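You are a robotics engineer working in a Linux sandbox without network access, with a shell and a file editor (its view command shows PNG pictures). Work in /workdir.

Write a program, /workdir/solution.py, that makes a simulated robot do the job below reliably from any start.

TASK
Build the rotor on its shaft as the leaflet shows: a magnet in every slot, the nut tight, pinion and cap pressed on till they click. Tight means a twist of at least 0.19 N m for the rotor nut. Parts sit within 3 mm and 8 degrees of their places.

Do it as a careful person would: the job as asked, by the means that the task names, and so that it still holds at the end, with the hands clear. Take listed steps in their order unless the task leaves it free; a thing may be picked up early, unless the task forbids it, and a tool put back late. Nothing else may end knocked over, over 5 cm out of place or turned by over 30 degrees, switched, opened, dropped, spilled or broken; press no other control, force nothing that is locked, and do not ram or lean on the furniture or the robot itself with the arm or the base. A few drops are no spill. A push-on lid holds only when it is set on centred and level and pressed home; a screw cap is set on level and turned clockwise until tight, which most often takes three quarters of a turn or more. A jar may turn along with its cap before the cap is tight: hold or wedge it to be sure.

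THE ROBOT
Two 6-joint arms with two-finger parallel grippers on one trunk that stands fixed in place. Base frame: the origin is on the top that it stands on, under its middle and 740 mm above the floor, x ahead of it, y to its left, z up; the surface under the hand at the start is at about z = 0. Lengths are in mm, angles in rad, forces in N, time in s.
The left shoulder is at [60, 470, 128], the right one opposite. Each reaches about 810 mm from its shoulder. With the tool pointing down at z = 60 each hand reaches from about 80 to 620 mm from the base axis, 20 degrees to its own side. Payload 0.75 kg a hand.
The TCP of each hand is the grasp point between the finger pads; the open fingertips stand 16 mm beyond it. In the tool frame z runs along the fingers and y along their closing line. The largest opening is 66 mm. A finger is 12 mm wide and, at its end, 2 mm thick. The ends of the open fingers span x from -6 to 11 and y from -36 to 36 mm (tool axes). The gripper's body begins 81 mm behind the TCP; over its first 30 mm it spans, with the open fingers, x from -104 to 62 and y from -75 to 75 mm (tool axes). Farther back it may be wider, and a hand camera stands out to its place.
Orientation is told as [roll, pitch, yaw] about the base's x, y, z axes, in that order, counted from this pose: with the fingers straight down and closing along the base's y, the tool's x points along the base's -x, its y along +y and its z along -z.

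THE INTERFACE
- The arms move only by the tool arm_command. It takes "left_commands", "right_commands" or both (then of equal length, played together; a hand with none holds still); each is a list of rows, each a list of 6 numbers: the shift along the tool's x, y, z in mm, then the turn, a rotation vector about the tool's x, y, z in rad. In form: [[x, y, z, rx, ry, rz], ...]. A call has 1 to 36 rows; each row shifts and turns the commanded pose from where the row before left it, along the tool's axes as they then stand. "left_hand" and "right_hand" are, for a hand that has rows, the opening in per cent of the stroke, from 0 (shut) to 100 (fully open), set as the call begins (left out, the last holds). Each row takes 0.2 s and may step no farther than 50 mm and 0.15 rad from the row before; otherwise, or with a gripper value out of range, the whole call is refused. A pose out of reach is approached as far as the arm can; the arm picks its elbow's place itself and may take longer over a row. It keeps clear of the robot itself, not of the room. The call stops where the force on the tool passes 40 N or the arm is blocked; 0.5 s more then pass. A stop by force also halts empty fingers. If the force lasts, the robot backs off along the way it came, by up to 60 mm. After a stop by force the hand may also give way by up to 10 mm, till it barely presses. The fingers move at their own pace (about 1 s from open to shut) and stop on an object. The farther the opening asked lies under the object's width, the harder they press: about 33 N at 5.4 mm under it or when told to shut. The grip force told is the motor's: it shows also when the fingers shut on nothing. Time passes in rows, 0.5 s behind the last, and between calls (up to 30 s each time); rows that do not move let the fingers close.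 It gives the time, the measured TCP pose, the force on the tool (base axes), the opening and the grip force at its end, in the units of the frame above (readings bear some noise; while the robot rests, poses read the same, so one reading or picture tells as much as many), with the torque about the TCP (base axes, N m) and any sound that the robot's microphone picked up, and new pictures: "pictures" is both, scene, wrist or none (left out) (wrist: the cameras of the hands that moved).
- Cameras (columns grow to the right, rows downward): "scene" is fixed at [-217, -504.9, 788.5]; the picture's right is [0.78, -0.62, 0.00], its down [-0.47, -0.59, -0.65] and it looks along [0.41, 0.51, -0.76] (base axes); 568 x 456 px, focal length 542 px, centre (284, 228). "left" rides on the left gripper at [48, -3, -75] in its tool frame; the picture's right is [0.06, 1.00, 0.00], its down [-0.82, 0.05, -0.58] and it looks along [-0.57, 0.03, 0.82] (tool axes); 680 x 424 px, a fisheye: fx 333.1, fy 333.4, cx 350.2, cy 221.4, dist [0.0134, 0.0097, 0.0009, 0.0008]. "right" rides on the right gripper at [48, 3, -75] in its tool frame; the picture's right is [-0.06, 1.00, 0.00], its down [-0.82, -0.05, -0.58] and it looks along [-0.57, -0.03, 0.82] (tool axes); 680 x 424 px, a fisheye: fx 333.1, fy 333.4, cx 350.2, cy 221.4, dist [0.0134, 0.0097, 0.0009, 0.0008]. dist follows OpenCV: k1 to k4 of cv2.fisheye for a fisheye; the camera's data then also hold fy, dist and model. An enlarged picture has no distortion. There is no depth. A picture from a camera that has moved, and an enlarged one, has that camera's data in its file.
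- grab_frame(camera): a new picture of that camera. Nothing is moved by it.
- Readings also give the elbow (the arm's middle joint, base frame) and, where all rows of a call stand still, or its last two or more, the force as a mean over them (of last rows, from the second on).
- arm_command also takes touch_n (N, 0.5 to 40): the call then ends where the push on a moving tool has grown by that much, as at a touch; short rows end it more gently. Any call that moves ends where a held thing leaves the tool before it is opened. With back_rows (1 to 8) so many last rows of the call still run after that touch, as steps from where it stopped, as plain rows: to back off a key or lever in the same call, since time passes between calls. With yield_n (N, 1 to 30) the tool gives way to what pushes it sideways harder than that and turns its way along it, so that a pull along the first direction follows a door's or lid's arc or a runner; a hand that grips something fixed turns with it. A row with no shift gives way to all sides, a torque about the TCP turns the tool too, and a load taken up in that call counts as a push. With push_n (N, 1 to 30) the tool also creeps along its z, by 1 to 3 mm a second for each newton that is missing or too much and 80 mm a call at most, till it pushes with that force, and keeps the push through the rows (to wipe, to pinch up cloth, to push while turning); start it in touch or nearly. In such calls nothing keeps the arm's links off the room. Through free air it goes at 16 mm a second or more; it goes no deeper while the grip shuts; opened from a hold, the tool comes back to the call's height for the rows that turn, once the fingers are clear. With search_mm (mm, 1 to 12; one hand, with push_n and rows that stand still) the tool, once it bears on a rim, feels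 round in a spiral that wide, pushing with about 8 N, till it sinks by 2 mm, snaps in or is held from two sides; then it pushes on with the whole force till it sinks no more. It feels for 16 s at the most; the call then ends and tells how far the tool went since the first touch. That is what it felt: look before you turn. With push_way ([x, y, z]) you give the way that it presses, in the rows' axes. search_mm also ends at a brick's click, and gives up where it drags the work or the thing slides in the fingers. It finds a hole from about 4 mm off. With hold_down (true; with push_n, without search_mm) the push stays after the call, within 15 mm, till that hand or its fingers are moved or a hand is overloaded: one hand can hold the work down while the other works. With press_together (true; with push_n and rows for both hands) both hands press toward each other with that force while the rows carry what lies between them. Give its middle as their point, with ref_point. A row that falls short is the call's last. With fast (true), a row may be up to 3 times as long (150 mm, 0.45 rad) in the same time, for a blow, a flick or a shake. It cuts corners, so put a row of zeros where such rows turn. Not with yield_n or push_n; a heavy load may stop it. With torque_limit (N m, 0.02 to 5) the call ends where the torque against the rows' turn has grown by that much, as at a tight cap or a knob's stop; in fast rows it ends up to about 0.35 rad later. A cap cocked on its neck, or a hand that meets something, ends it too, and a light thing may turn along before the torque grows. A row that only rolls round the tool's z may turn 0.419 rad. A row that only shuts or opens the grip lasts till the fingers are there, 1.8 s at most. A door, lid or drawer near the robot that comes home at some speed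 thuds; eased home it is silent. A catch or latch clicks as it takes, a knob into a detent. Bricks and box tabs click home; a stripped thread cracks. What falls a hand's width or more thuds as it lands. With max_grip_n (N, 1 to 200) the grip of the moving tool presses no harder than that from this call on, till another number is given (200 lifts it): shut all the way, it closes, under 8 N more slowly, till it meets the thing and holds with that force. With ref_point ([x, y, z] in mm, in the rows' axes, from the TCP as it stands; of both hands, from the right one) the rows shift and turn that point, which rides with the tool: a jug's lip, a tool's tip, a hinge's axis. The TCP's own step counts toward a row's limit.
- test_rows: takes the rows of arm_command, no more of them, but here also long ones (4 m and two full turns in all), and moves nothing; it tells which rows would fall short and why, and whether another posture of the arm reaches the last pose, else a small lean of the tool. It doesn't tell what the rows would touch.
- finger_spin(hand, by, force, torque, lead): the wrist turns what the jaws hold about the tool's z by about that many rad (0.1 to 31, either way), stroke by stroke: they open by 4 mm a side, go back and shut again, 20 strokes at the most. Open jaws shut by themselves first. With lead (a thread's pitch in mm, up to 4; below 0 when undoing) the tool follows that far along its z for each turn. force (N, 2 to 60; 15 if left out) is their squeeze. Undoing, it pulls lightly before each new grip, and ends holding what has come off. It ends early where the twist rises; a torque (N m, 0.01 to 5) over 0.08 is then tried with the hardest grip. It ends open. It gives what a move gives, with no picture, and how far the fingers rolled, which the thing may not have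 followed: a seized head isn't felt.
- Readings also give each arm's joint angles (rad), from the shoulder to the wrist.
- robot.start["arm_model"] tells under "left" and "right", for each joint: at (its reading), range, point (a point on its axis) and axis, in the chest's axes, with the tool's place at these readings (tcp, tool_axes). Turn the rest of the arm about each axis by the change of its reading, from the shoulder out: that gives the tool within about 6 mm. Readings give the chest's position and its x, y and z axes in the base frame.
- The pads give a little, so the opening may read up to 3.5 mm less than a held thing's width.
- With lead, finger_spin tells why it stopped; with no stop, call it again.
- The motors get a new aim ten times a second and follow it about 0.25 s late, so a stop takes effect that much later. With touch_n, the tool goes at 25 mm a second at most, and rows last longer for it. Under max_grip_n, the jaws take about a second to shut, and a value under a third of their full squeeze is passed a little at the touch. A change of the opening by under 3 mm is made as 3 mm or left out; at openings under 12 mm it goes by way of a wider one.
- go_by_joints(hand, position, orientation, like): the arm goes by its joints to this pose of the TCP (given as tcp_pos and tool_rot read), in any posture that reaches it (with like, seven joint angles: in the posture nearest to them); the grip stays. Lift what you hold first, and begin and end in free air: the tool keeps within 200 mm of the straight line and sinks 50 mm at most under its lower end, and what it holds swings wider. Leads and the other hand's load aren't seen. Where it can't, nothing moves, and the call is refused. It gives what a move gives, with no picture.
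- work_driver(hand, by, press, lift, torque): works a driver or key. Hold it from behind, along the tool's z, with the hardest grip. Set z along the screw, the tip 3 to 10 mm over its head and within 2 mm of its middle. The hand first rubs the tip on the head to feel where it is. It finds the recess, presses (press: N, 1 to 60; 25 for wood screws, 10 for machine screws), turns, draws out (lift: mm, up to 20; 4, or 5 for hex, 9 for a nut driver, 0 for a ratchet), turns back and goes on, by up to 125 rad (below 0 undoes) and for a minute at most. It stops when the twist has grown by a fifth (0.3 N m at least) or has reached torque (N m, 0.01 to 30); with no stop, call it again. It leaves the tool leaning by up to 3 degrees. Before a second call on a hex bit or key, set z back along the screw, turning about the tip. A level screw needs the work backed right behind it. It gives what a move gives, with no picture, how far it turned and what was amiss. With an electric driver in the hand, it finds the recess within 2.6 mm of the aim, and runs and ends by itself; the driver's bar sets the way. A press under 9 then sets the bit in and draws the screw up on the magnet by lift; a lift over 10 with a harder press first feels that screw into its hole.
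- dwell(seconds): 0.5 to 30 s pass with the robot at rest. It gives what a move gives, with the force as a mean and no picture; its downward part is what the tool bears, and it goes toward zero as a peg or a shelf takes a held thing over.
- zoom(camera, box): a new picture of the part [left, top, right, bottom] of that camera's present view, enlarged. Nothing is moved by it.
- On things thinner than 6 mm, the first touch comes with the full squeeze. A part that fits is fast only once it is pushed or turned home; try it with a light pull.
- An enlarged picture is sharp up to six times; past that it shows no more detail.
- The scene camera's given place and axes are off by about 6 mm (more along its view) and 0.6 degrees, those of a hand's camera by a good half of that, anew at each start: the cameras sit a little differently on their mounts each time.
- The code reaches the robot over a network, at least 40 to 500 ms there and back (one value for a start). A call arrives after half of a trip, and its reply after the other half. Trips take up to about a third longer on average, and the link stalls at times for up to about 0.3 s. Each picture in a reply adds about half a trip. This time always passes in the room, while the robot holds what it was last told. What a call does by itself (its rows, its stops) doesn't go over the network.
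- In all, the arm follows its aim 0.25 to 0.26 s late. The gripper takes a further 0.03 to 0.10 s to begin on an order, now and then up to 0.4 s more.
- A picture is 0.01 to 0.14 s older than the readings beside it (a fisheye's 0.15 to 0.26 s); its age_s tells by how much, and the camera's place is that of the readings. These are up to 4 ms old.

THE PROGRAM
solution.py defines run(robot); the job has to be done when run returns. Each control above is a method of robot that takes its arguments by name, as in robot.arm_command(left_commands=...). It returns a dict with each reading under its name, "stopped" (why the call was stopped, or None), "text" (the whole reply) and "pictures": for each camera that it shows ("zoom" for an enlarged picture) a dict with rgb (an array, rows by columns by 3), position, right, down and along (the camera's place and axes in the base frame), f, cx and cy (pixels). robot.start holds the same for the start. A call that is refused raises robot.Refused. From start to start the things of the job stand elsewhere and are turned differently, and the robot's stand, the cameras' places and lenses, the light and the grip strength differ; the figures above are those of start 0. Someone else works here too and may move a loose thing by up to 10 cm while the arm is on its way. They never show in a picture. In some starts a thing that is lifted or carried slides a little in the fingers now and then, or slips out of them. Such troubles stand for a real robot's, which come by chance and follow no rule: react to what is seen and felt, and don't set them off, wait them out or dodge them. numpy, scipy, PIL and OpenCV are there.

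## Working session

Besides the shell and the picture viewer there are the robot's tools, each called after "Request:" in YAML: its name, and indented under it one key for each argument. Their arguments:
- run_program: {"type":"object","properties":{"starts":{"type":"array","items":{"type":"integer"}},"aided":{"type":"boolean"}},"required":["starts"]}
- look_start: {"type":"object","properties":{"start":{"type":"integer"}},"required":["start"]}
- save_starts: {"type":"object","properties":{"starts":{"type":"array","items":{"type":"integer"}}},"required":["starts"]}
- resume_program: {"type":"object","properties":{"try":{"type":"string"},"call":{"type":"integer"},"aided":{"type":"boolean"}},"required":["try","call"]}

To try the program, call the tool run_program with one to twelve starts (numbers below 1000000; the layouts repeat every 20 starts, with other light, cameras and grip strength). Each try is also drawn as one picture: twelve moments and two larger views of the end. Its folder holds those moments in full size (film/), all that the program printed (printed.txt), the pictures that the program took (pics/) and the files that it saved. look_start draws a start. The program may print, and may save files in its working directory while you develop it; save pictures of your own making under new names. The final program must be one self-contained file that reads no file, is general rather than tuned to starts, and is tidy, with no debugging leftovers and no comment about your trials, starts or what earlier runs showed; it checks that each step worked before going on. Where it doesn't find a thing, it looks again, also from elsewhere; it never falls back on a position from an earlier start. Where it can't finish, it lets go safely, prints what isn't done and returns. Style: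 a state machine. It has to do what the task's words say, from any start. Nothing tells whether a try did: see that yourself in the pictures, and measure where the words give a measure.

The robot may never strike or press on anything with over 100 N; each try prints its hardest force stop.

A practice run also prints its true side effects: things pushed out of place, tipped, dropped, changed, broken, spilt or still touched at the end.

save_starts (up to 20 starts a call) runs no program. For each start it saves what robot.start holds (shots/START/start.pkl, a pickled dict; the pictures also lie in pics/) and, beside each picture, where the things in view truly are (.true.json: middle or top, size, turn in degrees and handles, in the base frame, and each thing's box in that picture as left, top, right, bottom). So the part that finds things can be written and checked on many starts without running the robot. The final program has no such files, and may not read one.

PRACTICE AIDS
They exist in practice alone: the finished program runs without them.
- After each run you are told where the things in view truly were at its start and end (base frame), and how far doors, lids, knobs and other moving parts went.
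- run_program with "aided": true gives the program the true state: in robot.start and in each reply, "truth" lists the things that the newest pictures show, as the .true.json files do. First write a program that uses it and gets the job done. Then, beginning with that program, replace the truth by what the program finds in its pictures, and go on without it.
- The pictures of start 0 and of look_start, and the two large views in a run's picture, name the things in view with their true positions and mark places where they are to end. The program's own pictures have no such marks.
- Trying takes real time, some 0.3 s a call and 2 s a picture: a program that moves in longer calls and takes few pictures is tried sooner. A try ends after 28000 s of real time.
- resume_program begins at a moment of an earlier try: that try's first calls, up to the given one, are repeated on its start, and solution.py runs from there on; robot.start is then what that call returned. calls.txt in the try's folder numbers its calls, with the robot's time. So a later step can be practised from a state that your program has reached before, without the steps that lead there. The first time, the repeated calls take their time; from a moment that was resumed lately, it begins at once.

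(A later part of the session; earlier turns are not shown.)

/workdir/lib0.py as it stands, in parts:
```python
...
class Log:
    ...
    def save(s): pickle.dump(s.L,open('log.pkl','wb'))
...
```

Request:
run_program:
  starts: [148,149,150,151,152,153,154,155,156,157,158,159]

```text
start 148: the program ran to its end; ended at 1147 s after 610 calls; force stops 0; side effects: none; picture: runs/062_start148/film.png
truly, at the start (base frame, mm): brass end ring middle [32.0, 192.0, 4.0], turned -151.0 degrees; brass end ring middle [49.0, 297.0, 4.0], turned 171.0 degrees; slotted rotor core middle [163.0, 184.0, 10.0], turned 168.0 degrees; slotted rotor core middle [191.0, 302.0, 10.0], turned -163.0 degrees; rotor magnet middle [58.0, -85.0, 16.0], turned -87.0 degrees; rotor magnet middle [60.0, -121.0, 16.0], turned -87.0 degrees; rotor magnet middle [61.0, -157.0, 16.0], turned -87.0 degrees; rotor magnet middle [63.0, -193.0, 16.0], turned -87.0 degrees; rotor magnet middle [64.0, -229.0, 16.0], turned -87.0 degrees; rotor magnet middle [66.0, -265.0, 16.0], turned -87.0 degrees; rotor magnet middle [124.0, -82.0, 16.0], turned -87.0 degrees; rotor magnet middle [126.0, -118.0, 16.0], turned -87.0 degrees; rotor magnet middle [127.0, -154.0, 16.0], turned -87.0 degrees; rotor magnet middle [129.0, -190.0, 16.0], turned -87.0 degrees; rotor magnet middle [130.0, -226.0, 16.0], turned -87.0 degrees; rotor magnet middle [132.0, -262.0, 16.0], turned -87.0 degrees
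truly, at the end (base frame, mm): brass end ring middle [200.0, 40.0, 50.0], turned 179.0 degrees; brass end ring middle [200.0, 40.0, 98.0], turned 180.0 degrees; slotted rotor core middle [200.0, 40.0, 64.0], turned 177.0 degrees; slotted rotor core middle [200.0, 40.0, 84.0], turned 179.0 degrees; rotor magnet middle [183.0, 51.0, 64.0], turned -33.0 degrees; rotor magnet middle [201.0, 61.0, 64.0], turned -93.0 degrees; rotor magnet middle [218.0, 49.0, 64.0], turned 26.0 degrees; rotor magnet middle [217.0, 28.0, 64.0], turned -33.0 degrees; rotor magnet middle [198.0, 19.0, 64.0], turned -94.0 degrees; rotor magnet middle [181.0, 31.0, 64.0], turned -154.0 degrees; rotor magnet middle [182.0, 50.0, 84.0], turned -31.0 degrees; rotor magnet middle [200.0, 61.0, 84.0], turned 87.0 degrees; rotor magnet middle [218.0, 50.0, 84.0], turned 28.0 degrees; rotor magnet middle [218.0, 28.0, 84.0], turned -32.0 degrees; rotor magnet middle [199.0, 19.0, 84.0], turned -92.0 degrees; rotor magnet middle [181.0, 30.0, 84.0], turned -152.0 degrees
The nut is tightened with 0.38 N m.
The pinion is pressed on; its click was heard.
The cap is pressed on; its click was heard.

start 149: the program ran to its end; ended at 1086 s after 541 calls; force stops 0; side effects: none; picture: runs/062_start149/film.png
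truly, at the start (base frame, mm): brass end ring middle [22.0, 118.0, 4.0], turned -126.0 degrees; brass end ring middle [81.0, 235.0, 4.0], turned -179.0 degrees; slotted rotor core middle [195.0, 187.0, 10.0], turned 143.0 degrees; slotted rotor core middle [229.0, 328.0, 10.0], turned -164.0 degrees; rotor magnet middle [109.0, -111.0, 16.0], turned -112.0 degrees; rotor magnet middle [96.0, -145.0, 16.0], turned -112.0 degrees; rotor magnet middle [82.0, -178.0, 16.0], turned -112.0 degrees; rotor magnet middle [69.0, -211.0, 16.0], turned -112.0 degrees; rotor magnet middle [55.0, -245.0, 16.0], turned -112.0 degrees; rotor magnet middle [42.0, -278.0, 16.0], turned -112.0 degrees; rotor magnet middle [170.0, -136.0, 16.0], turned -112.0 degrees; rotor magnet middle [157.0, -169.0, 16.0], turned -112.0 degrees; rotor magnet middle [144.0, -203.0, 16.0], turned -112.0 degrees; rotor magnet middle [130.0, -236.0, 16.0], turned -112.0 degrees; rotor magnet middle [117.0, -269.0, 16.0], turned -112.0 degrees; rotor magnet middle [103.0, -303.0, 16.0], turned -112.0 degrees
truly, at the end (base frame, mm): brass end ring middle [200.0, 40.0, 50.0], turned 178.0 degrees; brass end ring middle [200.0, 40.0, 98.0], turned 178.0 degrees; slotted rotor core middle [200.0, 40.0, 64.0], turned 178.0 degrees; slotted rotor core middle [200.0, 40.0, 84.0], turned 177.0 degrees; rotor magnet middle [182.0, 51.0, 64.0], turned 148.0 degrees; rotor magnet middle [200.0, 61.0, 64.0], turned -93.0 degrees; rotor magnet middle [218.0, 49.0, 64.0], turned -152.0 degrees; rotor magnet middle [218.0, 28.0, 64.0], turned -32.0 degrees; rotor magnet middle [199.0, 18.0, 64.0], turned -92.0 degrees; rotor magnet middle [181.0, 30.0, 64.0], turned -152.0 degrees; rotor magnet middle [182.0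, 51.0, 84.0], turned 147.0 degrees; rotor magnet middle [201.0, 61.0, 84.0], turned 87.0 degrees; rotor magnet middle [219.0, 50.0, 84.0], turned 27.0 degrees; rotor magnet middle [217.0, 29.0, 84.0], turned -33.0 degrees; rotor magnet middle [199.0, 19.0, 84.0], turned -93.0 degrees; rotor magnet middle [182.0, 30.0, 84.0], turned -153.0 degrees
The nut is tightened with 0.41 N m.
The pinion is pressed on; its click was heard.
The cap is pressed on; its click was heard.

start 150: the program ran to its end; ended at 1466 s after 674 calls; force stops 0; side effects: none; picture: runs/062_start150/film.png
truly, at the start (base frame, mm): brass end ring middle [30.0, 148.0, 4.0], turned -164.0 degrees; brass end ring middle [69.0, 320.0, 4.0], turned 118.0 degrees; slotted rotor core middle [191.0, 166.0, 10.0], turned 133.0 degrees; slotted rotor core middle [192.0, 299.0, 10.0], turned -158.0 degrees; rotor magnet middle [35.0, -100.0, 16.0], turned -86.0 degrees; rotor magnet middle [37.0, -136.0, 16.0], turned -86.0 degrees; rotor magnet middle [40.0, -171.0, 16.0], turned -86.0 degrees; rotor magnet middle [42.0, -207.0, 16.0], turned -86.0 degrees; rotor magnet middle [44.0, -243.0, 16.0], turned -86.0 degrees; rotor magnet middle [47.0, -279.0, 16.0], turned -86.0 degrees; rotor magnet middle [101.0, -95.0, 16.0], turned -86.0 degrees; rotor magnet middle [103.0, -131.0, 16.0], turned -86.0 degrees; rotor magnet middle [105.0, -167.0, 16.0], turned -86.0 degrees; rotor magnet middle [108.0, -203.0, 16.0], turned -86.0 degrees; rotor magnet middle [110.0, -239.0, 16.0], turned -86.0 degrees; rotor magnet middle [113.0, -275.0, 16.0], turned -86.0 degrees
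truly, at the end (base frame, mm): brass end ring middle [200.0, 40.0, 50.0], turned 180.0 degrees; brass end ring middle [200.0, 40.0, 98.0], turned 180.0 degrees; slotted rotor core middle [200.0, 40.0, 84.0], turned 178.0 degrees; slotted rotor core middle [200.0, 40.0, 64.0], turned 178.0 degrees; rotor magnet middle [182.0, 30.0, 84.0], turned -152.0 degrees; rotor magnet middle [201.0, 61.0, 64.0], turned -92.0 degrees; rotor magnet middle [219.0, 50.0, 64.0], turned 27.0 degrees; rotor magnet middle [218.0, 29.0, 64.0], turned -33.0 degrees; rotor magnet middle [199.0, 19.0, 64.0], turned -93.0 degrees; rotor magnet middle [182.0, 30.0, 64.0], turned -152.0 degrees; rotor magnet middle [183.0, 51.0, 84.0], turned 148.0 degrees; rotor magnet middle [201.0, 61.0, 84.0], turned 89.0 degrees; rotor magnet middle [219.0, 50.0, 84.0], turned 29.0 degrees; rotor magnet middle [218.0, 29.0, 84.0], turned -32.0 degrees; rotor magnet middle [199.0, 19.0, 84.0], turned -92.0 degrees; rotor magnet middle [182.0, 51.0, 64.0], turned 148.0 degrees
The nut is tightened with 0.42 N m.
The pinion is pressed on; its click was heard.
The cap is pressed on; its click was heard.

start 151: the program ran to its end; ended at 1217 s after 573 calls; force stops 0; side effects: none; picture: runs/062_start151/film.png
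truly, at the start (base frame, mm): brass end ring middle [42.0, 151.0, 4.0], turned -131.0 degrees; brass end ring middle [102.0, 290.0, 4.0], turned 132.0 degrees; slotted rotor core middle [181.0, 186.0, 10.0], turned 170.0 degrees; slotted rotor core middle [227.0, 340.0, 10.0], turned 172.0 degrees; rotor magnet middle [74.0, -94.0, 16.0], turned -99.0 degrees; rotor magnet middle [68.0, -130.0, 16.0], turned -99.0 degrees; rotor magnet middle [63.0, -166.0, 16.0], turned -99.0 degrees; rotor magnet middle [57.0, -201.0, 16.0], turned -99.0 degrees; rotor magnet middle [52.0, -237.0, 16.0], turned -99.0 degrees; rotor magnet middle [46.0, -272.0, 16.0], turned -99.0 degrees; rotor magnet middle [139.0, -104.0, 16.0], turned -99.0 degrees; rotor magnet middle [133.0, -140.0, 16.0], turned -99.0 degrees; rotor magnet middle [128.0, -176.0, 16.0], turned -99.0 degrees; rotor magnet middle [122.0, -211.0, 16.0], turned -99.0 degrees; rotor magnet middle [117.0, -247.0, 16.0], turned -99.0 degrees; rotor magnet middle [112.0, -282.0, 16.0], turned -99.0 degrees
truly, at the end (base frame, mm): brass end ring middle [200.0, 40.0, 50.0], turned -180.0 degrees; brass end ring middle [200.0, 40.0, 98.0], turned 177.0 degrees; slotted rotor core middle [200.0, 40.0, 64.0], turned 179.0 degrees; slotted rotor core middle [200.0, 40.0, 84.0], turned 177.0 degrees; rotor magnet middle [182.0, 51.0, 64.0], turned 148.0 degrees; rotor magnet middle [200.0, 61.0, 64.0], turned 91.0 degrees; rotor magnet middle [218.0, 51.0, 64.0], turned 30.0 degrees; rotor magnet middle [218.0, 30.0, 64.0], turned -31.0 degrees; rotor magnet middle [199.0, 19.0, 64.0], turned -91.0 degrees; rotor magnet middle [182.0, 30.0, 64.0], turned -151.0 degrees; rotor magnet middle [182.0, 51.0, 84.0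], turned 148.0 degrees; rotor magnet middle [201.0, 61.0, 84.0], turned 88.0 degrees; rotor magnet middle [218.0, 49.0, 84.0], turned 27.0 degrees; rotor magnet middle [217.0, 28.0, 84.0], turned -32.0 degrees; rotor magnet middle [199.0, 19.0, 84.0], turned -92.0 degrees; rotor magnet middle [181.0, 30.0, 84.0], turned -154.0 degrees
The nut is tightened with 0.41 N m.
The pinion is pressed on; its click was heard.
The cap is pressed on; its click was heard.

start 152: the program ran to its end; ended at 1377 s after 699 calls; force stops 0; side effects: none; picture: runs/062_start152/film.png
truly, at the start (base frame, mm): brass end ring middle [25.0, 187.0, 4.0], turned -143.0 degrees; brass end ring middle [117.0, 228.0, 4.0], turned -173.0 degrees; slotted rotor core middle [202.0, 158.0, 10.0], turned 162.0 degrees; slotted rotor core middle [259.0, 329.0, 10.0], turned -168.0 degrees; rotor magnet middle [109.0, -117.0, 16.0], turned -117.0 degrees; rotor magnet middle [93.0, -150.0, 16.0], turned -117.0 degrees; rotor magnet middle [76.0, -182.0, 16.0], turned -117.0 degrees; rotor magnet middle [60.0, -214.0, 16.0], turned -117.0 degrees; rotor magnet middle [43.0, -246.0, 16.0], turned -117.0 degrees; rotor magnet middle [27.0, -278.0, 16.0], turned -117.0 degrees; rotor magnet middle [168.0, -148.0, 16.0], turned -117.0 degrees; rotor magnet middle [151.0, -180.0, 16.0], turned -117.0 degrees; rotor magnet middle [135.0, -212.0, 16.0], turned -117.0 degrees; rotor magnet middle [119.0, -244.0, 16.0], turned -117.0 degrees; rotor magnet middle [102.0, -276.0, 16.0], turned -117.0 degrees; rotor magnet middle [86.0, -308.0, 16.0], turned -117.0 degrees
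truly, at the end (base frame, mm): brass end ring middle [200.0, 40.0, 50.0], turned 178.0 degrees; brass end ring middle [200.0, 40.0, 98.0], turned 177.0 degrees; slotted rotor core middle [200.0, 40.0, 64.0], turned 179.0 degrees; slotted rotor core middle [200.0, 40.0, 84.0], turned 178.0 degrees; rotor magnet middle [182.0, 50.0, 64.0], turned 148.0 degrees; rotor magnet middle [201.0, 61.0, 64.0], turned -92.0 degrees; rotor magnet middle [219.0, 50.0, 64.0], turned -151.0 degrees; rotor magnet middle [218.0, 29.0, 64.0], turned -31.0 degrees; rotor magnet middle [182.0, 30.0, 64.0], turned -152.0 degrees; rotor magnet middle [182.0, 51.0, 84.0], turned 146.0 degrees; rotor magnet middle [201.0, 61.0, 84.0], turned -92.0 degrees; rotor magnet middle [219.0, 50.0, 84.0], turned -152.0 degrees; rotor magnet middle [219.0, 29.0, 84.0], turned -32.0 degrees; rotor magnet middle [200.0, 19.0, 84.0], turned -91.0 degrees; rotor magnet middle [182.0, 30.0, 84.0], turned -152.0 degrees; pinion bearing middle [200.0, 40.0, 133.0], turned -63.0 degrees
The nut is tightened with 0.43 N m.
The pinion is pressed on; its click was heard.
The cap is pressed on; its click was heard.

start 153: the program ran to its end; ended at 1335 s after 612 calls; force stops 0; side effects: none; picture: runs/062_start153/film.png
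truly, at the start (base frame, mm): brass end ring middle [99.0, 15.0, 4.0], turned -171.0 degrees; brass end ring middle [54.0, 104.0, 4.0], turned 154.0 degrees; slotted rotor core middle [199.0, 91.0, 10.0], turned 134.0 degrees; slotted rotor core middle [198.0, 213.0, 10.0], turned -169.0 degrees; rotor magnet middle [3.0, -152.0, 16.0], turned -65.0 degrees; rotor magnet middle [17.0, -185.0, 16.0], turned -65.0 degrees; rotor magnet middle [32.0, -218.0, 16.0], turned -65.0 degrees; rotor magnet middle [47.0, -250.0, 16.0], turned -65.0 degrees; rotor magnet middle [62.0, -283.0, 16.0], turned -65.0 degrees; rotor magnet middle [77.0, -316.0, 16.0], turned -65.0 degrees; rotor magnet middle [63.0, -125.0, 16.0], turned -65.0 degrees; rotor magnet middle [78.0, -157.0, 16.0], turned -65.0 degrees; rotor magnet middle [92.0, -190.0, 16.0], turned -65.0 degrees; rotor magnet middle [107.0, -223.0, 16.0], turned -65.0 degrees; rotor magnet middle [122.0, -256.0, 16.0], turned -65.0 degrees; rotor magnet middle [137.0, -288.0, 16.0], turned -65.0 degrees
truly, at the end (base frame, mm): brass end ring middle [200.0, -60.0, 98.0], turned 178.0 degrees; brass end ring middle [201.0, -60.0, 50.0], turned 179.0 degrees; slotted rotor core middle [200.0, -60.0, 64.0], turned 180.0 degrees; slotted rotor core middle [200.0, -60.0, 84.0], turned 177.0 degrees; rotor magnet middle [182.0, -50.0, 64.0], turned -32.0 degrees; rotor magnet middle [200.0, -39.0, 64.0], turned 89.0 degrees; rotor magnet middle [219.0, -50.0, 64.0], turned 30.0 degrees; rotor magnet middle [218.0, -70.0, 64.0], turned -31.0 degrees; rotor magnet middle [200.0, -81.0, 64.0], turned -91.0 degrees; rotor magnet middle [182.0, -70.0, 64.0], turned -150.0 degrees; rotor magnet middle [183.0, -49.0,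 84.0], turned -33.0 degrees; rotor magnet middle [202.0, -39.0, 84.0], turned 88.0 degrees; rotor magnet middle [219.0, -50.0, 84.0], turned 27.0 degrees; rotor magnet middle [218.0, -71.0, 84.0], turned -32.0 degrees; rotor magnet middle [200.0, -81.0, 84.0], turned -93.0 degrees; rotor magnet middle [182.0, -69.0, 84.0], turned -152.0 degrees
The nut is tightened with 0.39 N m.
The pinion is pressed on; its click was heard.
The cap is pressed on; its click was heard.

start 154: the program ran to its end; ended at 1076 s after 568 calls; force stops 0; side effects: none; picture: runs/062_start154/film.png
truly, at the start (base frame, mm): brass end ring middle [104.0, 97.0, 4.0], turned -141.0 degrees; brass end ring middle [77.0, 239.0, 4.0], turned 156.0 degrees; slotted rotor core middle [201.0, 90.0, 10.0], turned 156.0 degrees; slotted rotor core middle [198.0, 263.0, 10.0], turned -161.0 degrees; rotor magnet middle [0.0, -150.0, 16.0], turned -71.0 degrees; rotor magnet middle [12.0, -184.0, 16.0], turned -71.0 degrees; rotor magnet middle [24.0, -218.0, 16.0], turned -71.0 degrees; rotor magnet middle [36.0, -252.0, 16.0], turned -71.0 degrees; rotor magnet middle [48.0, -286.0, 16.0], turned -71.0 degrees; rotor magnet middle [60.0, -320.0, 16.0], turned -71.0 degrees; rotor magnet middle [62.0, -128.0, 16.0], turned -71.0 degrees; rotor magnet middle [74.0, -162.0, 16.0], turned -71.0 degrees; rotor magnet middle [86.0, -196.0, 16.0], turned -71.0 degrees; rotor magnet middle [98.0, -230.0, 16.0], turned -71.0 degrees; rotor magnet middle [110.0, -264.0, 16.0], turned -71.0 degrees; rotor magnet middle [122.0, -298.0, 16.0], turned -71.0 degrees
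truly, at the end (base frame, mm): brass end ring middle [200.0, -10.0, 98.0], turned 177.0 degrees; brass end ring middle [200.0, -10.0, 50.0], turned 178.0 degrees; slotted rotor core middle [200.0, -10.0, 64.0], turned 179.0 degrees; slotted rotor core middle [200.0, -10.0, 84.0], turned 179.0 degrees; rotor magnet middle [183.0, 1.0, 64.0], turned -31.0 degrees; rotor magnet middle [201.0, 11.0, 64.0], turned 89.0 degrees; rotor magnet middle [219.0, 0.0, 64.0], turned 29.0 degrees; rotor magnet middle [218.0, -20.0, 64.0], turned -32.0 degrees; rotor magnet middle [182.0, -20.0, 64.0], turned -151.0 degrees; rotor magnet middle [182.0, 1.0, 84.0], turned -30.0 degrees; rotor magnet middle [200.0, 12.0, 84.0], turned 89.0 degrees; rotor magnet middle [218.0, 1.0, 84.0], turned 29.0 degrees; rotor magnet middle [218.0, -20.0, 84.0], turned -31.0 degrees; rotor magnet middle [199.0, -30.0, 84.0], turned -90.0 degrees; rotor magnet middle [182.0, -20.0, 84.0], turned -151.0 degrees; pinion bearing middle [200.0, -10.0, 133.0], turned -90.0 degrees
The nut is tightened with 0.46 N m.
The pinion is pressed on; its click was heard.
The cap is pressed on; its click was heard.

start 155: the program ran to its end; ended at 1049 s after 551 calls; force stops 0; side effects: none; picture: runs/062_start155/film.png
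truly, at the start (base frame, mm): brass end ring middle [82.0, 194.0, 4.0], turned -162.0 degrees; brass end ring middle [145.0, 319.0, 4.0], turned 125.0 degrees; slotted rotor core middle [75.0, 84.0, 10.0], turned 172.0 degrees; slotted rotor core middle [191.0, 194.0, 10.0], turned -129.0 degrees; rotor magnet middle [119.0, -109.0, 16.0], turned -88.0 degrees; rotor magnet middle [120.0, -145.0, 16.0], turned -88.0 degrees; rotor magnet middle [122.0, -181.0, 16.0], turned -88.0 degrees; rotor magnet middle [123.0, -217.0, 16.0], turned -88.0 degrees; rotor magnet middle [125.0, -253.0, 16.0], turned -88.0 degrees; rotor magnet middle [126.0, -289.0, 16.0], turned -88.0 degrees; rotor magnet middle [185.0, -106.0, 16.0], turned -88.0 degrees; rotor magnet middle [186.0, -142.0, 16.0], turned -88.0 degrees; rotor magnet middle [188.0, -178.0, 16.0], turned -88.0 degrees; rotor magnet middle [189.0, -214.0, 16.0], turned -88.0 degrees; rotor magnet middle [191.0, -250.0, 16.0], turned -88.0 degrees; rotor magnet middle [192.0, -286.0, 16.0], turned -88.0 degrees
truly, at the end (base frame, mm): brass end ring middle [200.0, 40.0, 98.0], turned 179.0 degrees; brass end ring middle [200.0, 40.0, 50.0], turned 179.0 degrees; slotted rotor core middle [200.0, 40.0, 84.0], turned 178.0 degrees; slotted rotor core middle [200.0, 40.0, 64.0], turned 179.0 degrees; pinion bearing middle [200.0, 40.0, 133.0], turned -72.0 degrees; rotor nut middle [200.0, 40.0, 107.0], turned 80.0 degrees; sun pinion middle [200.0, 40.0, 124.0], turned 120.0 degrees; retaining cap middle [200.0, 40.0, 145.0], turned -61.0 degrees; magnet comb middle [156.0, -198.0, 6.0], turned -88.0 degrees; rotor shaft middle [200.0, 40.0, 63.0], turned 178.0 degrees; pinion block middle [276.0, -74.0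, 10.0], turned -97.0 degrees
The nut is tightened with 0.39 N m.
The pinion is pressed on; its click was heard.
The cap is pressed on; its click was heard.

start 156: the program ran to its end; ended at 1374 s after 659 calls; force stops 0; side effects: none; picture: runs/062_start156/film.png
truly, at the start (base frame, mm): brass end ring middle [85.0, 108.0, 4.0], turned 163.0 degrees; brass end ring middle [48.0, 324.0, 4.0], turned -175.0 degrees; slotted rotor core middle [212.0, 179.0, 10.0], turned 176.0 degrees; slotted rotor core middle [179.0, 289.0, 10.0], turned -178.0 degrees; rotor magnet middle [80.0, -89.0, 16.0], turned -86.0 degrees; rotor magnet middle [83.0, -125.0, 16.0], turned -86.0 degrees; rotor magnet middle [85.0, -161.0, 16.0], turned -86.0 degrees; rotor magnet middle [87.0, -197.0, 16.0], turned -86.0 degrees; rotor magnet middle [90.0, -233.0, 16.0], turned -86.0 degrees; rotor magnet middle [92.0, -268.0, 16.0], turned -86.0 degrees; rotor magnet middle [146.0, -84.0, 16.0], turned -86.0 degrees; rotor magnet middle [149.0, -120.0, 16.0], turned -86.0 degrees; rotor magnet middle [151.0, -156.0, 16.0], turned -86.0 degrees; rotor magnet middle [153.0, -192.0, 16.0], turned -86.0 degrees; rotor magnet middle [156.0, -228.0, 16.0], turned -86.0 degrees; rotor magnet middle [158.0, -264.0, 16.0], turned -86.0 degrees
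truly, at the end (base frame, mm): brass end ring middle [200.0, 40.0, 50.0], turned 178.0 degrees; brass end ring middle [200.0, 40.0, 98.0], turned -180.0 degrees; slotted rotor core middle [200.0, 40.0, 64.0], turned 178.0 degrees; slotted rotor core middle [200.0, 40.0, 84.0], turned 178.0 degrees; rotor magnet middle [183.0, 52.0, 84.0], turned -32.0 degrees; rotor magnet middle [201.0, 61.0, 84.0], turned 88.0 degrees; rotor magnet middle [219.0, 50.0, 84.0], turned 28.0 degrees; rotor magnet middle [218.0, 29.0, 84.0], turned -32.0 degrees; rotor magnet middle [200.0, 19.0, 84.0], turned -92.0 degrees; rotor magnet middle [182.0, 30.0, 84.0], turned -152.0 degrees; pinion bearing middle [200.0, 40.0, 133.0], turned -40.0 degrees; rotor nut middle [200.0, 40.0, 107.0], turned 155.0 degrees; sun pinion middle [200.0, 40.0, 124.0], turned 88.0 degrees; retaining cap middle [200.0, 40.0, 145.0], turned -92.0 degrees; magnet comb middle [120.0, -175.0, 6.0], turned -86.0 degrees; rotor shaft middle [200.0, 40.0, 63.0], turned 179.0 degrees
The nut is tightened with 0.38 N m.
The pinion is pressed on; its click was heard.
The cap is pressed on; its click was heard.

start 157: the program ran to its end; ended at 1153 s after 566 calls; force stops 0; side effects: none; picture: runs/062_start157/film.png
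truly, at the start (base frame, mm): brass end ring middle [55.0, 182.0, 4.0], turned -155.0 degrees; brass end ring middle [54.0, 292.0, 4.0], turned 140.0 degrees; slotted rotor core middle [84.0, 75.0, 10.0], turned -160.0 degrees; slotted rotor core middle [162.0, 301.0, 10.0], turned -139.0 degrees; rotor magnet middle [2.0, -100.0, 16.0], turned -80.0 degrees; rotor magnet middle [8.0, -136.0, 16.0], turned -80.0 degrees; rotor magnet middle [15.0, -171.0, 16.0], turned -80.0 degrees; rotor magnet middle [21.0, -207.0, 16.0], turned -80.0 degrees; rotor magnet middle [28.0, -242.0, 16.0], turned -80.0 degrees; rotor magnet middle [34.0, -277.0, 16.0], turned -80.0 degrees; rotor magnet middle [67.0, -89.0, 16.0], turned -80.0 degrees; rotor magnet middle [73.0, -124.0, 16.0], turned -80.0 degrees; rotor magnet middle [80.0, -159.0, 16.0], turned -80.0 degrees; rotor magnet middle [86.0, -195.0, 16.0], turned -80.0 degrees; rotor magnet middle [93.0, -230.0, 16.0], turned -80.0 degrees; rotor magnet middle [99.0, -266.0, 16.0], turned -80.0 degrees
truly, at the end (base frame, mm): brass end ring middle [200.0, 40.0, 50.0], turned 180.0 degrees; brass end ring middle [200.0, 40.0, 98.0], turned 177.0 degrees; slotted rotor core middle [200.0, 40.0, 64.0], turned 177.0 degrees; slotted rotor core middle [200.0, 40.0, 84.0], turned 178.0 degrees; rotor magnet middle [201.0, 61.0, 64.0], turned -92.0 degrees; rotor magnet middle [218.0, 49.0, 64.0], turned 27.0 degrees; rotor magnet middle [217.0, 29.0, 64.0], turned -33.0 degrees; rotor magnet middle [198.0, 19.0, 64.0], turned -93.0 degrees; rotor magnet middle [181.0, 31.0, 64.0], turned -153.0 degrees; rotor magnet middle [181.0, 51.0, 84.0], turned -32.0 degrees; rotor magnet middle [200.0, 61.0, 84.0], turned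 -92.0 degrees; rotor magnet middle [218.0, 50.0, 84.0], turned 27.0 degrees; rotor magnet middle [217.0, 29.0, 84.0], turned -33.0 degrees; rotor magnet middle [199.0, 19.0, 84.0], turned -92.0 degrees; rotor magnet middle [181.0, 30.0, 84.0], turned -152.0 degrees; pinion bearing middle [200.0, 40.0, 133.0], turned -38.0 degrees
The nut is tightened with 0.40 N m.
The pinion is pressed on; its click was heard.
The cap is pressed on; its click was heard.

start 158: the program ran to its end; ended at 1436 s after 792 calls; force stops 0; side effects: none; picture: runs/062_start158/film.png
truly, at the start (base frame, mm): brass end ring middle [19.0, 150.0, 4.0], turned -175.0 degrees; brass end ring middle [61.0, 257.0, 4.0], turned 164.0 degrees; slotted rotor core middle [91.0, 41.0, 10.0], turned -175.0 degrees; slotted rotor core middle [161.0, 170.0, 10.0], turned -154.0 degrees; rotor magnet middle [27.0, -124.0, 16.0], turned -59.0 degrees; rotor magnet middle [46.0, -155.0, 16.0], turned -59.0 degrees; rotor magnet middle [64.0, -186.0, 16.0], turned -59.0 degrees; rotor magnet middle [83.0, -217.0, 16.0], turned -59.0 degrees; rotor magnet middle [101.0, -247.0, 16.0], turned -59.0 degrees; rotor magnet middle [120.0, -278.0, 16.0], turned -59.0 degrees; rotor magnet middle [83.0, -90.0, 16.0], turned -59.0 degrees; rotor magnet middle [102.0, -121.0, 16.0], turned -59.0 degrees; rotor magnet middle [121.0, -152.0, 16.0], turned -59.0 degrees; rotor magnet middle [139.0, -183.0, 16.0], turned -59.0 degrees; rotor magnet middle [158.0, -213.0, 16.0], turned -59.0 degrees; rotor magnet middle [176.0, -244.0, 16.0], turned -59.0 degrees
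truly, at the end (base frame, mm): brass end ring middle [200.0, -10.0, 98.0], turned 179.0 degrees; brass end ring middle [200.0, -10.0, 50.0], turned 177.0 degrees; slotted rotor core middle [200.0, -10.0, 64.0], turned 176.0 degrees; slotted rotor core middle [200.0, -10.0, 84.0], turned 176.0 degrees; rotor magnet middle [182.0, 2.0, 64.0], turned -34.0 degrees; rotor magnet middle [202.0, 11.0, 64.0], turned 86.0 degrees; rotor magnet middle [219.0, -1.0, 64.0], turned 27.0 degrees; rotor magnet middle [218.0, -22.0, 64.0], turned -33.0 degrees; rotor magnet middle [199.0, -31.0, 64.0], turned -93.0 degrees; rotor magnet middle [182.0, -19.0, 64.0], turned -154.0 degrees; rotor magnet middle [183.0, 2.0, 84.0], turned -34.0 degrees; rotor magnet middle [201.0, 11.0, 84.0], turned 86.0 degrees; rotor magnet middle [219.0, -1.0, 84.0], turned 27.0 degrees; rotor magnet middle [218.0, -22.0, 84.0], turned -33.0 degrees; rotor magnet middle [199.0, -31.0, 84.0], turned 88.0 degrees; rotor magnet middle [182.0, -20.0, 84.0], turned -152.0 degrees
The nut is tightened with 0.42 N m.
The pinion is pressed on; its click was heard.
The cap is pressed on; its click was heard.

start 159: the program ran to its end; ended at 1251 s after 582 calls; force stops 0; side effects: none; picture: runs/062_start159/film.png
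truly, at the start (base frame, mm): brass end ring middle [56.0, 102.0, 4.0], turned -166.0 degrees; brass end ring middle [91.0, 232.0, 4.0], turned 138.0 degrees; slotted rotor core middle [201.0, 166.0, 10.0], turned 148.0 degrees; slotted rotor core middle [200.0, 264.0, 10.0], turned -133.0 degrees; rotor magnet middle [121.0, -55.0, 16.0], turned -89.0 degrees; rotor magnet middle [122.0, -91.0, 16.0], turned -89.0 degrees; rotor magnet middle [122.0, -127.0, 16.0], turned -89.0 degrees; rotor magnet middle [123.0, -163.0, 16.0], turned -89.0 degrees; rotor magnet middle [124.0, -199.0, 16.0], turned -89.0 degrees; rotor magnet middle [125.0, -235.0, 16.0], turned -89.0 degrees; rotor magnet middle [187.0, -54.0, 16.0], turned -89.0 degrees; rotor magnet middle [188.0, -90.0, 16.0], turned -89.0 degrees; rotor magnet middle [188.0, -126.0, 16.0], turned -89.0 degrees; rotor magnet middle [189.0, -162.0, 16.0], turned -89.0 degrees; rotor magnet middle [190.0, -198.0, 16.0], turned -89.0 degrees; rotor magnet middle [191.0, -234.0, 16.0], turned -89.0 degrees
truly, at the end (base frame, mm): brass end ring middle [200.0, 40.0, 98.0], turned 180.0 degrees; brass end ring middle [200.0, 40.0, 50.0], turned 178.0 degrees; slotted rotor core middle [200.0, 40.0, 64.0], turned 177.0 degrees; slotted rotor core middle [200.0, 40.0, 84.0], turned 177.0 degrees; rotor magnet middle [183.0, 51.0, 64.0], turned 146.0 degrees; rotor magnet middle [202.0, 61.0, 64.0], turned 87.0 degrees; rotor magnet middle [219.0, 49.0, 64.0], turned 28.0 degrees; rotor magnet middle [218.0, 29.0, 64.0], turned -33.0 degrees; rotor magnet middle [199.0, 19.0, 64.0], turned -93.0 degrees; rotor magnet middle [182.0, 30.0, 64.0], turned -153.0 degrees; rotor magnet middle [183.0, 52.0, 84.0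], turned -33.0 degrees; rotor magnet middle [201.0, 61.0, 84.0], turned 86.0 degrees; rotor magnet middle [219.0, 49.0, 84.0], turned 26.0 degrees; rotor magnet middle [218.0, 28.0, 84.0], turned -33.0 degrees; rotor magnet middle [199.0, 19.0, 84.0], turned -94.0 degrees; rotor magnet middle [181.0, 30.0, 84.0], turned -154.0 degrees
The nut is tightened with 0.40 N m.
The pinion is pressed on; its click was heard.
The cap is pressed on; its click was heard.
```

```bash
cd /workdir; md5sum solution.py; ls runs | tail -15; ls runs/062_start158 runs/062_start158/film; cat runs/062_start158/printed.txt | head -30; cat mont.py
```

```text
7bf3a4a0c490a9d79abd01ea5dc791cf  solution.py
060_start140
060_start141
061_start141
062_start148
062_start149
062_start150
062_start151
062_start152
062_start153
062_start154
062_start155
062_start156
062_start157
062_start158
062_start159
runs/062_start158:
calls.txt
film
film.png
pics
printed.txt
solution.py

runs/062_start158/film:
00_0s.png
01_49s.png
02_86s.png
03_145s.png
04_236s.png
05_327s.png
06_507s.png
07_662s.png
08_817s.png
09_1015s.png
10_1186s.png
11_1436s.png
The nut is tightened with 0.42 N m.
The pinion is pressed on; its click was heard.
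The cap is pressed on; its click was heard.
import sys
from PIL import Image
def mont(files,out,cols=2,scale=1.0):
    ims=[Image.open(f).convert('RGB') for f in files]
    if scale!=1: ims=[i.resize((int(i.width*scale),int(i.height*scale)),Image.LANCZOS) for i in ims]
    w=max(i.width for i in ims);h=max(i.height for i in ims)
    rows=(len(ims)+cols-1)//cols
    M=Image.new('RGB',(w*cols,h*rows))
    for j,i in enumerate(ims): M.paste(i,((j%cols)*w,(j//cols)*h))
    M.save(out)
if __name__=='__main__':
    mont(sys.argv[4:],sys.argv[1],int(sys.argv[2]),float(sys.argv[3]))
```

View /workdir/runs/062_start158/film.png

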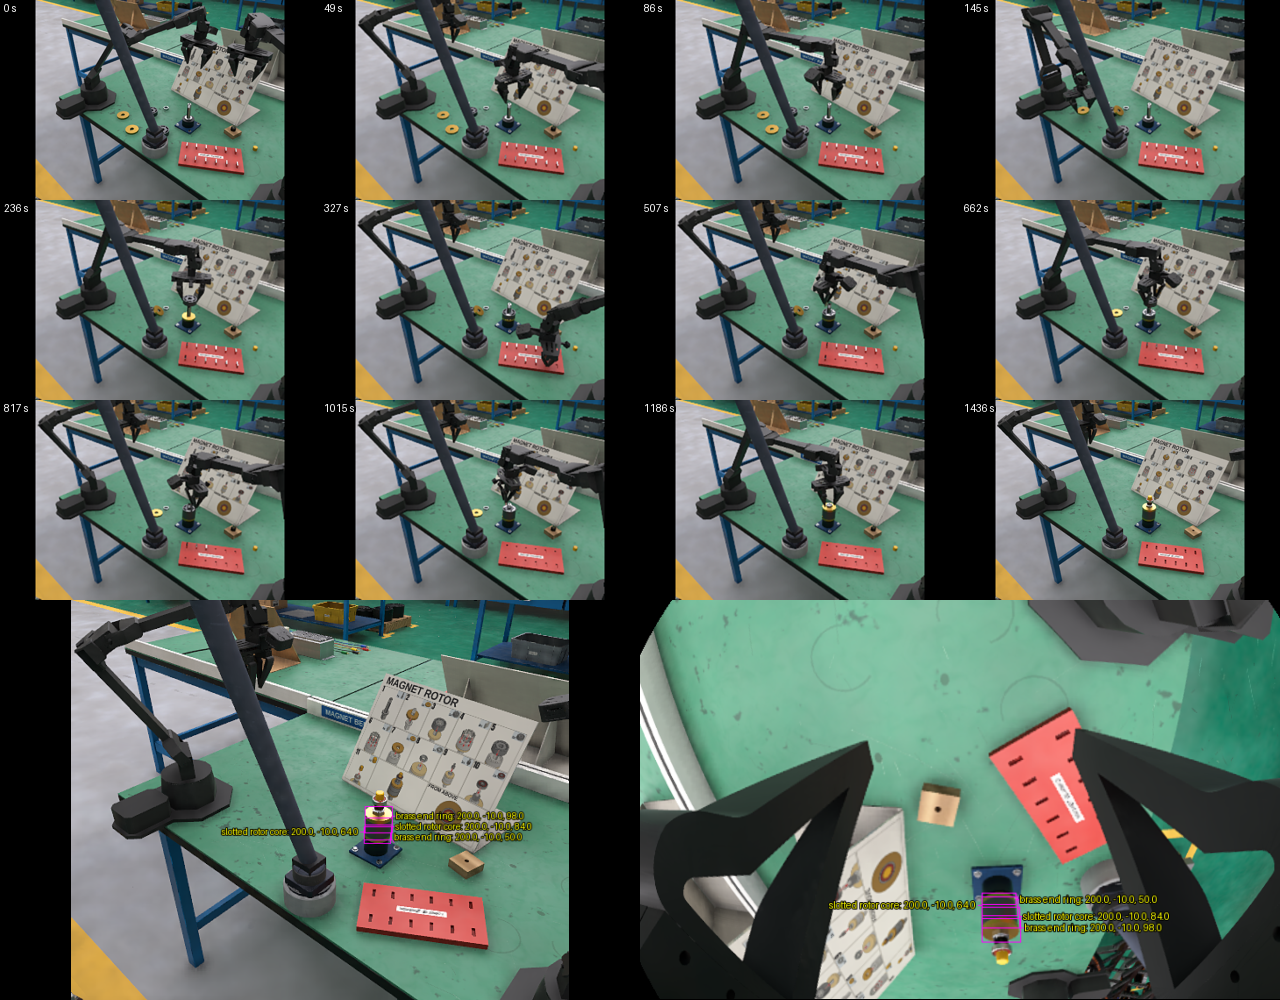

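```bash
cd /workdir; for s in 148 149 150 151 152 153 154 155 156 157 158 159; do echo "== $s: $(wc -l < runs/062_start$s/calls.txt) calls; $(ls runs/062_start$s/pics | wc -l) pics"; cat runs/062_start$s/printed.txt; done; head -20 runs/062_start158/calls.txt | cut -c1-260; python3 -c "
from PIL import Image
print(Image.open('runs/062_start158/film.png').size)"
```

```text
== 148: 610 calls; 292 pics
The nut is tightened with 0.38 N m.
The pinion is pressed on; its click was heard.
The cap is pressed on; its click was heard.
== 149: 541 calls; 280 pics
The nut is tightened with 0.41 N m.
The pinion is pressed on; its click was heard.
The cap is pressed on; its click was heard.
== 150: 674 calls; 326 pics
The nut is tightened with 0.42 N m.
The pinion is pressed on; its click was heard.
The cap is pressed on; its click was heard.
== 151: 573 calls; 284 pics
The nut is tightened with 0.41 N m.
The pinion is pressed on; its click was heard.
The cap is pressed on; its click was heard.
== 152: 699 calls; 360 pics
The nut is tightened with 0.43 N m.
The pinion is pressed on; its click was heard.
The cap is pressed on; its click was heard.
== 153: 612 calls; 318 pics
The nut is tightened with 0.39 N m.
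The pinion is pressed on; its click was heard.
The cap is pressed on; its click was heard.
== 154: 568 calls; 306 pics
The nut is tightened with 0.46 N m.
The pinion is pressed on; its click was heard.
The cap is pressed on; its click was heard.
== 155: 551 calls; 302 pics
The nut is tightened with 0.39 N m.
The pinion is pressed on; its click was heard.
The cap is pressed on; its click was heard.
== 156: 659 calls; 310 pics
The nut is tightened with 0.38 N m.
The pinion is pressed on; its click was heard.
The cap is pressed on; its click was heard.
== 157: 566 calls; 298 pics
The nut is tightened with 0.40 N m.
The pinion is pressed on; its click was heard.
The cap is pressed on; its click was heard.
== 158: 792 calls; 346 pics
The nut is tightened with 0.42 N m.
The pinion is pressed on; its click was heard.
The cap is pressed on; its click was heard.
== 159: 582 calls; 294 pics
The nut is tightened with 0.40 N m.
The pinion is pressed on; its click was heard.
The cap is pressed on; its click was heard.
1 0.8 s go_by_joints
2 5.9 s arm_command
3 6.7 s go_by_joints
4 12.2 s arm_command
5 12.2 s zoom
6 15.8 s arm_command
7 15.9 s grab_frame
8 18.4 s arm_command
9 18.5 s grab_frame
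10 21.4 s arm_command
11 21.5 s grab_frame
12 23.8 s arm_command
13 23.9 s grab_frame
14 26.3 s arm_command
15 26.4 s zoom
16 32.2 s arm_command
17 32.3 s zoom
18 38.0 s arm_command
19 43.2 s arm_command
20 43.4 s zoom
(1280, 1000)
```

```bash
cd /workdir; python3 - <<'E'
from PIL import Image, ImageDraw
import glob
M=Image.new('RGB',(4*400,3*340))
for j,s in enumerate(range(148,160)):
    f=sorted(glob.glob(f'runs/062_start{s}/film/*.png'))[-1]
    im=Image.open(f).convert('RGB')
    if j==0: print(im.size)
    w,h=im.size
    c=im.crop((int(w*.25),int(h*.25),int(w*.95),int(h*.98))).resize((400,340),Image.LANCZOS)
    ImageDraw.Draw(c).text((4,4),str(s),fill=(255,255,0))
    M.paste(c,((j%4)*400,(j//4)*340))
M.save('/tmp/a.png')
E
ls runs/062_start158/pics | sed -n 1,12p; ls runs/062_start158/pics | tail -8; cat runs/062_start158/pics/$(ls runs/062_start158/pics | grep json | tail -1)
```

```text
(640, 400)
000_left.json
000_left.png
000_right.json
000_right.png
000_scene.json
000_scene.png
007_zoom.json
007_zoom.png
009_right.json
009_right.png
012_right.json
012_right.png
835_zoom.json
835_zoom.png
839_zoom.json
839_zoom.png
844_zoom.json
844_zoom.png
853_zoom.json
853_zoom.png
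{"position": [191.8, -57.5, 261.5], "right": [-0.952, 0.3052, 0.0224], "down": [0.2652, 0.7861, 0.5583], "along": [0.1528, 0.5375, -0.8293], "f": 1807.7, "cx": 311.2, "cy": 855.9, "age_s": 0.215}
```

View /tmp/a.png

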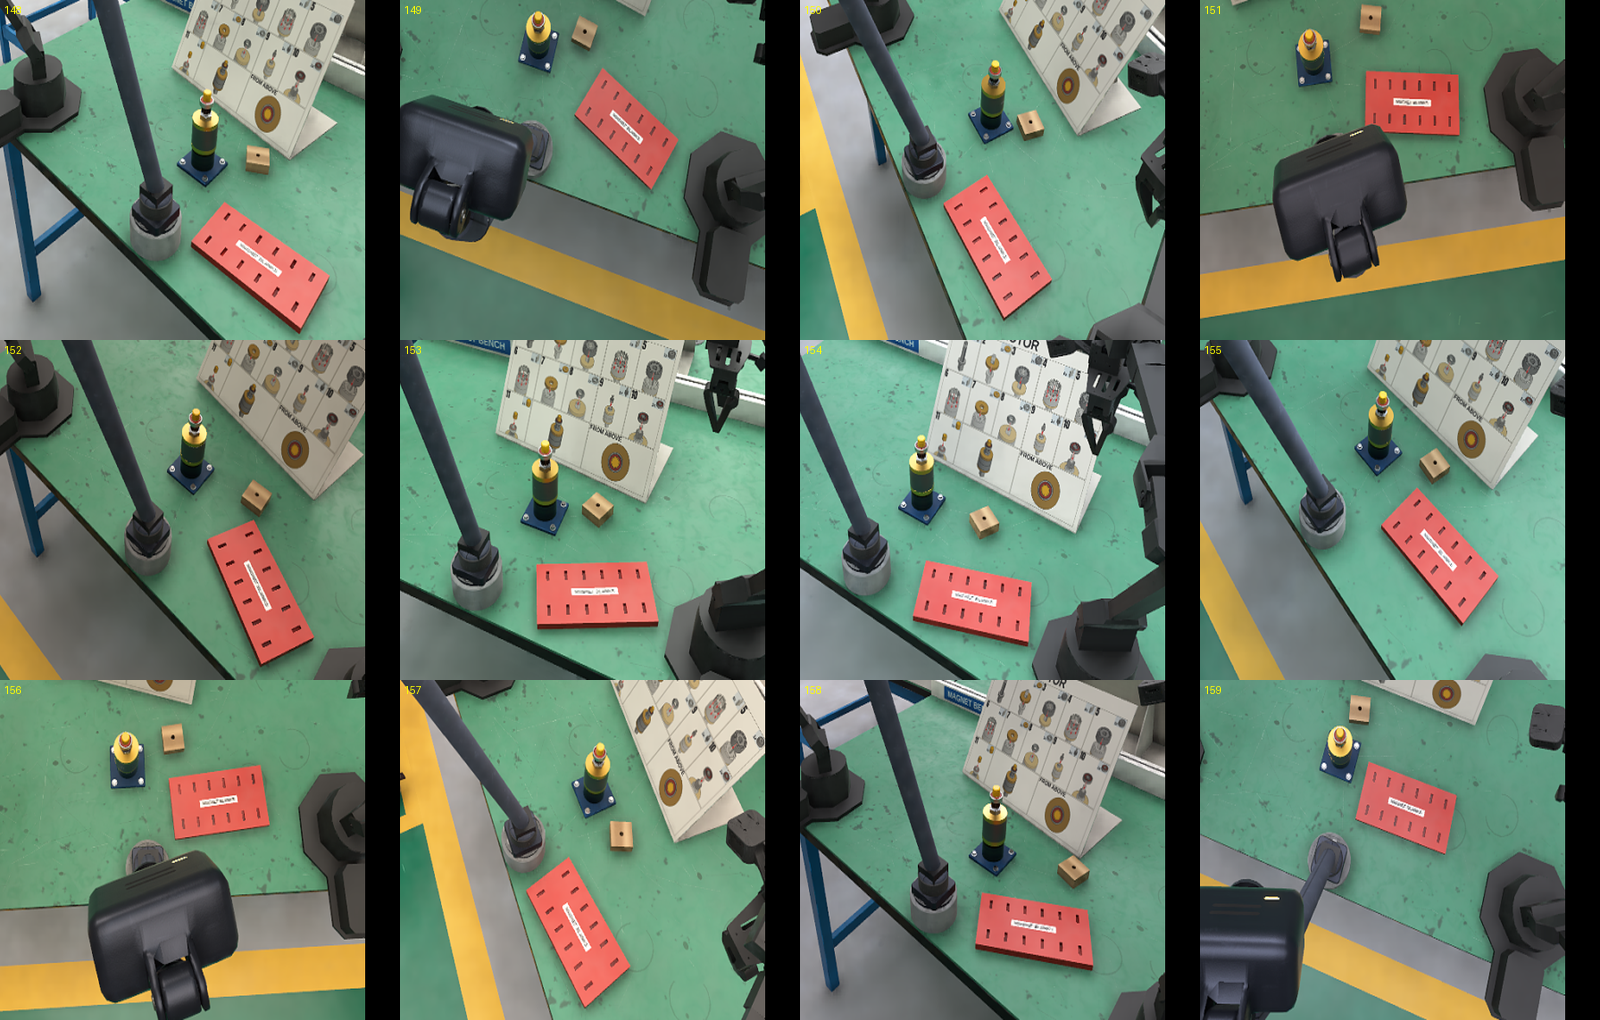

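```bash
cd /workdir; grep -n "^def \|^class \|    def " solution.py | sed -n 1,200p | awk -F: '{printf "%s:%s\n",$1,$2}' | cut -c1-90 | paste - - | column -t -s$'\t' | cut -c1-190
```

```text
bash: column: command not found
```

```bash
cd /workdir; for s in 148 149 150 151 152 153 154 155 156 157 158 159; do echo "== $s: $(awk '{print $4}' runs/062_start$s/calls.txt | sort | uniq -c | tr '\n' ' ' | tr -s ' ') | scene pics: $(ls runs/062_start$s/pics | grep scene.png | tr '\n' ' ' | sed 's/_scene.png//g') | end $(tail -1 runs/062_start$s/calls.txt)"; done
```

```text
== 148:  452 arm_command 15 go_by_joints 8 grab_frame 135 zoom  | scene pics: 000  | end 610 1146.8 s arm_command
== 149:  390 arm_command 14 go_by_joints 8 grab_frame 129 zoom  | scene pics: 000  | end 541 1086.1 s arm_command
== 150:  497 arm_command 17 go_by_joints 12 grab_frame 148 zoom  | scene pics: 000  | end 674 1465.5 s arm_command
== 151:  419 arm_command 15 go_by_joints 8 grab_frame 131 zoom  | scene pics: 000  | end 573 1216.7 s arm_command
== 152:  500 arm_command 22 go_by_joints 28 grab_frame 149 zoom  | scene pics: 000  | end 699 1377.3 s arm_command
== 153:  439 arm_command 17 go_by_joints 8 grab_frame 148 zoom  | scene pics: 000  | end 612 1334.6 s arm_command
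== 154:  404 arm_command 14 go_by_joints 12 grab_frame 138 zoom  | scene pics: 000  | end 568 1076.4 s arm_command
== 155:  389 arm_command 14 go_by_joints 16 grab_frame 132 zoom  | scene pics: 000  | end 551 1049.4 s arm_command
== 156:  492 arm_command 15 go_by_joints 12 grab_frame 140 zoom  | scene pics: 000  | end 659 1374.0 s arm_command
== 157:  403 arm_command 17 go_by_joints 8 grab_frame 138 zoom  | scene pics: 000  | end 566 1152.6 s arm_command
== 158:  606 arm_command 16 go_by_joints 12 grab_frame 158 zoom  | scene pics: 000  | end 792 1436.3 s arm_command
== 159:  424 arm_command 14 go_by_joints 8 grab_frame 136 zoom  | scene pics: 000  | end 582 1250.3 s arm_command
```

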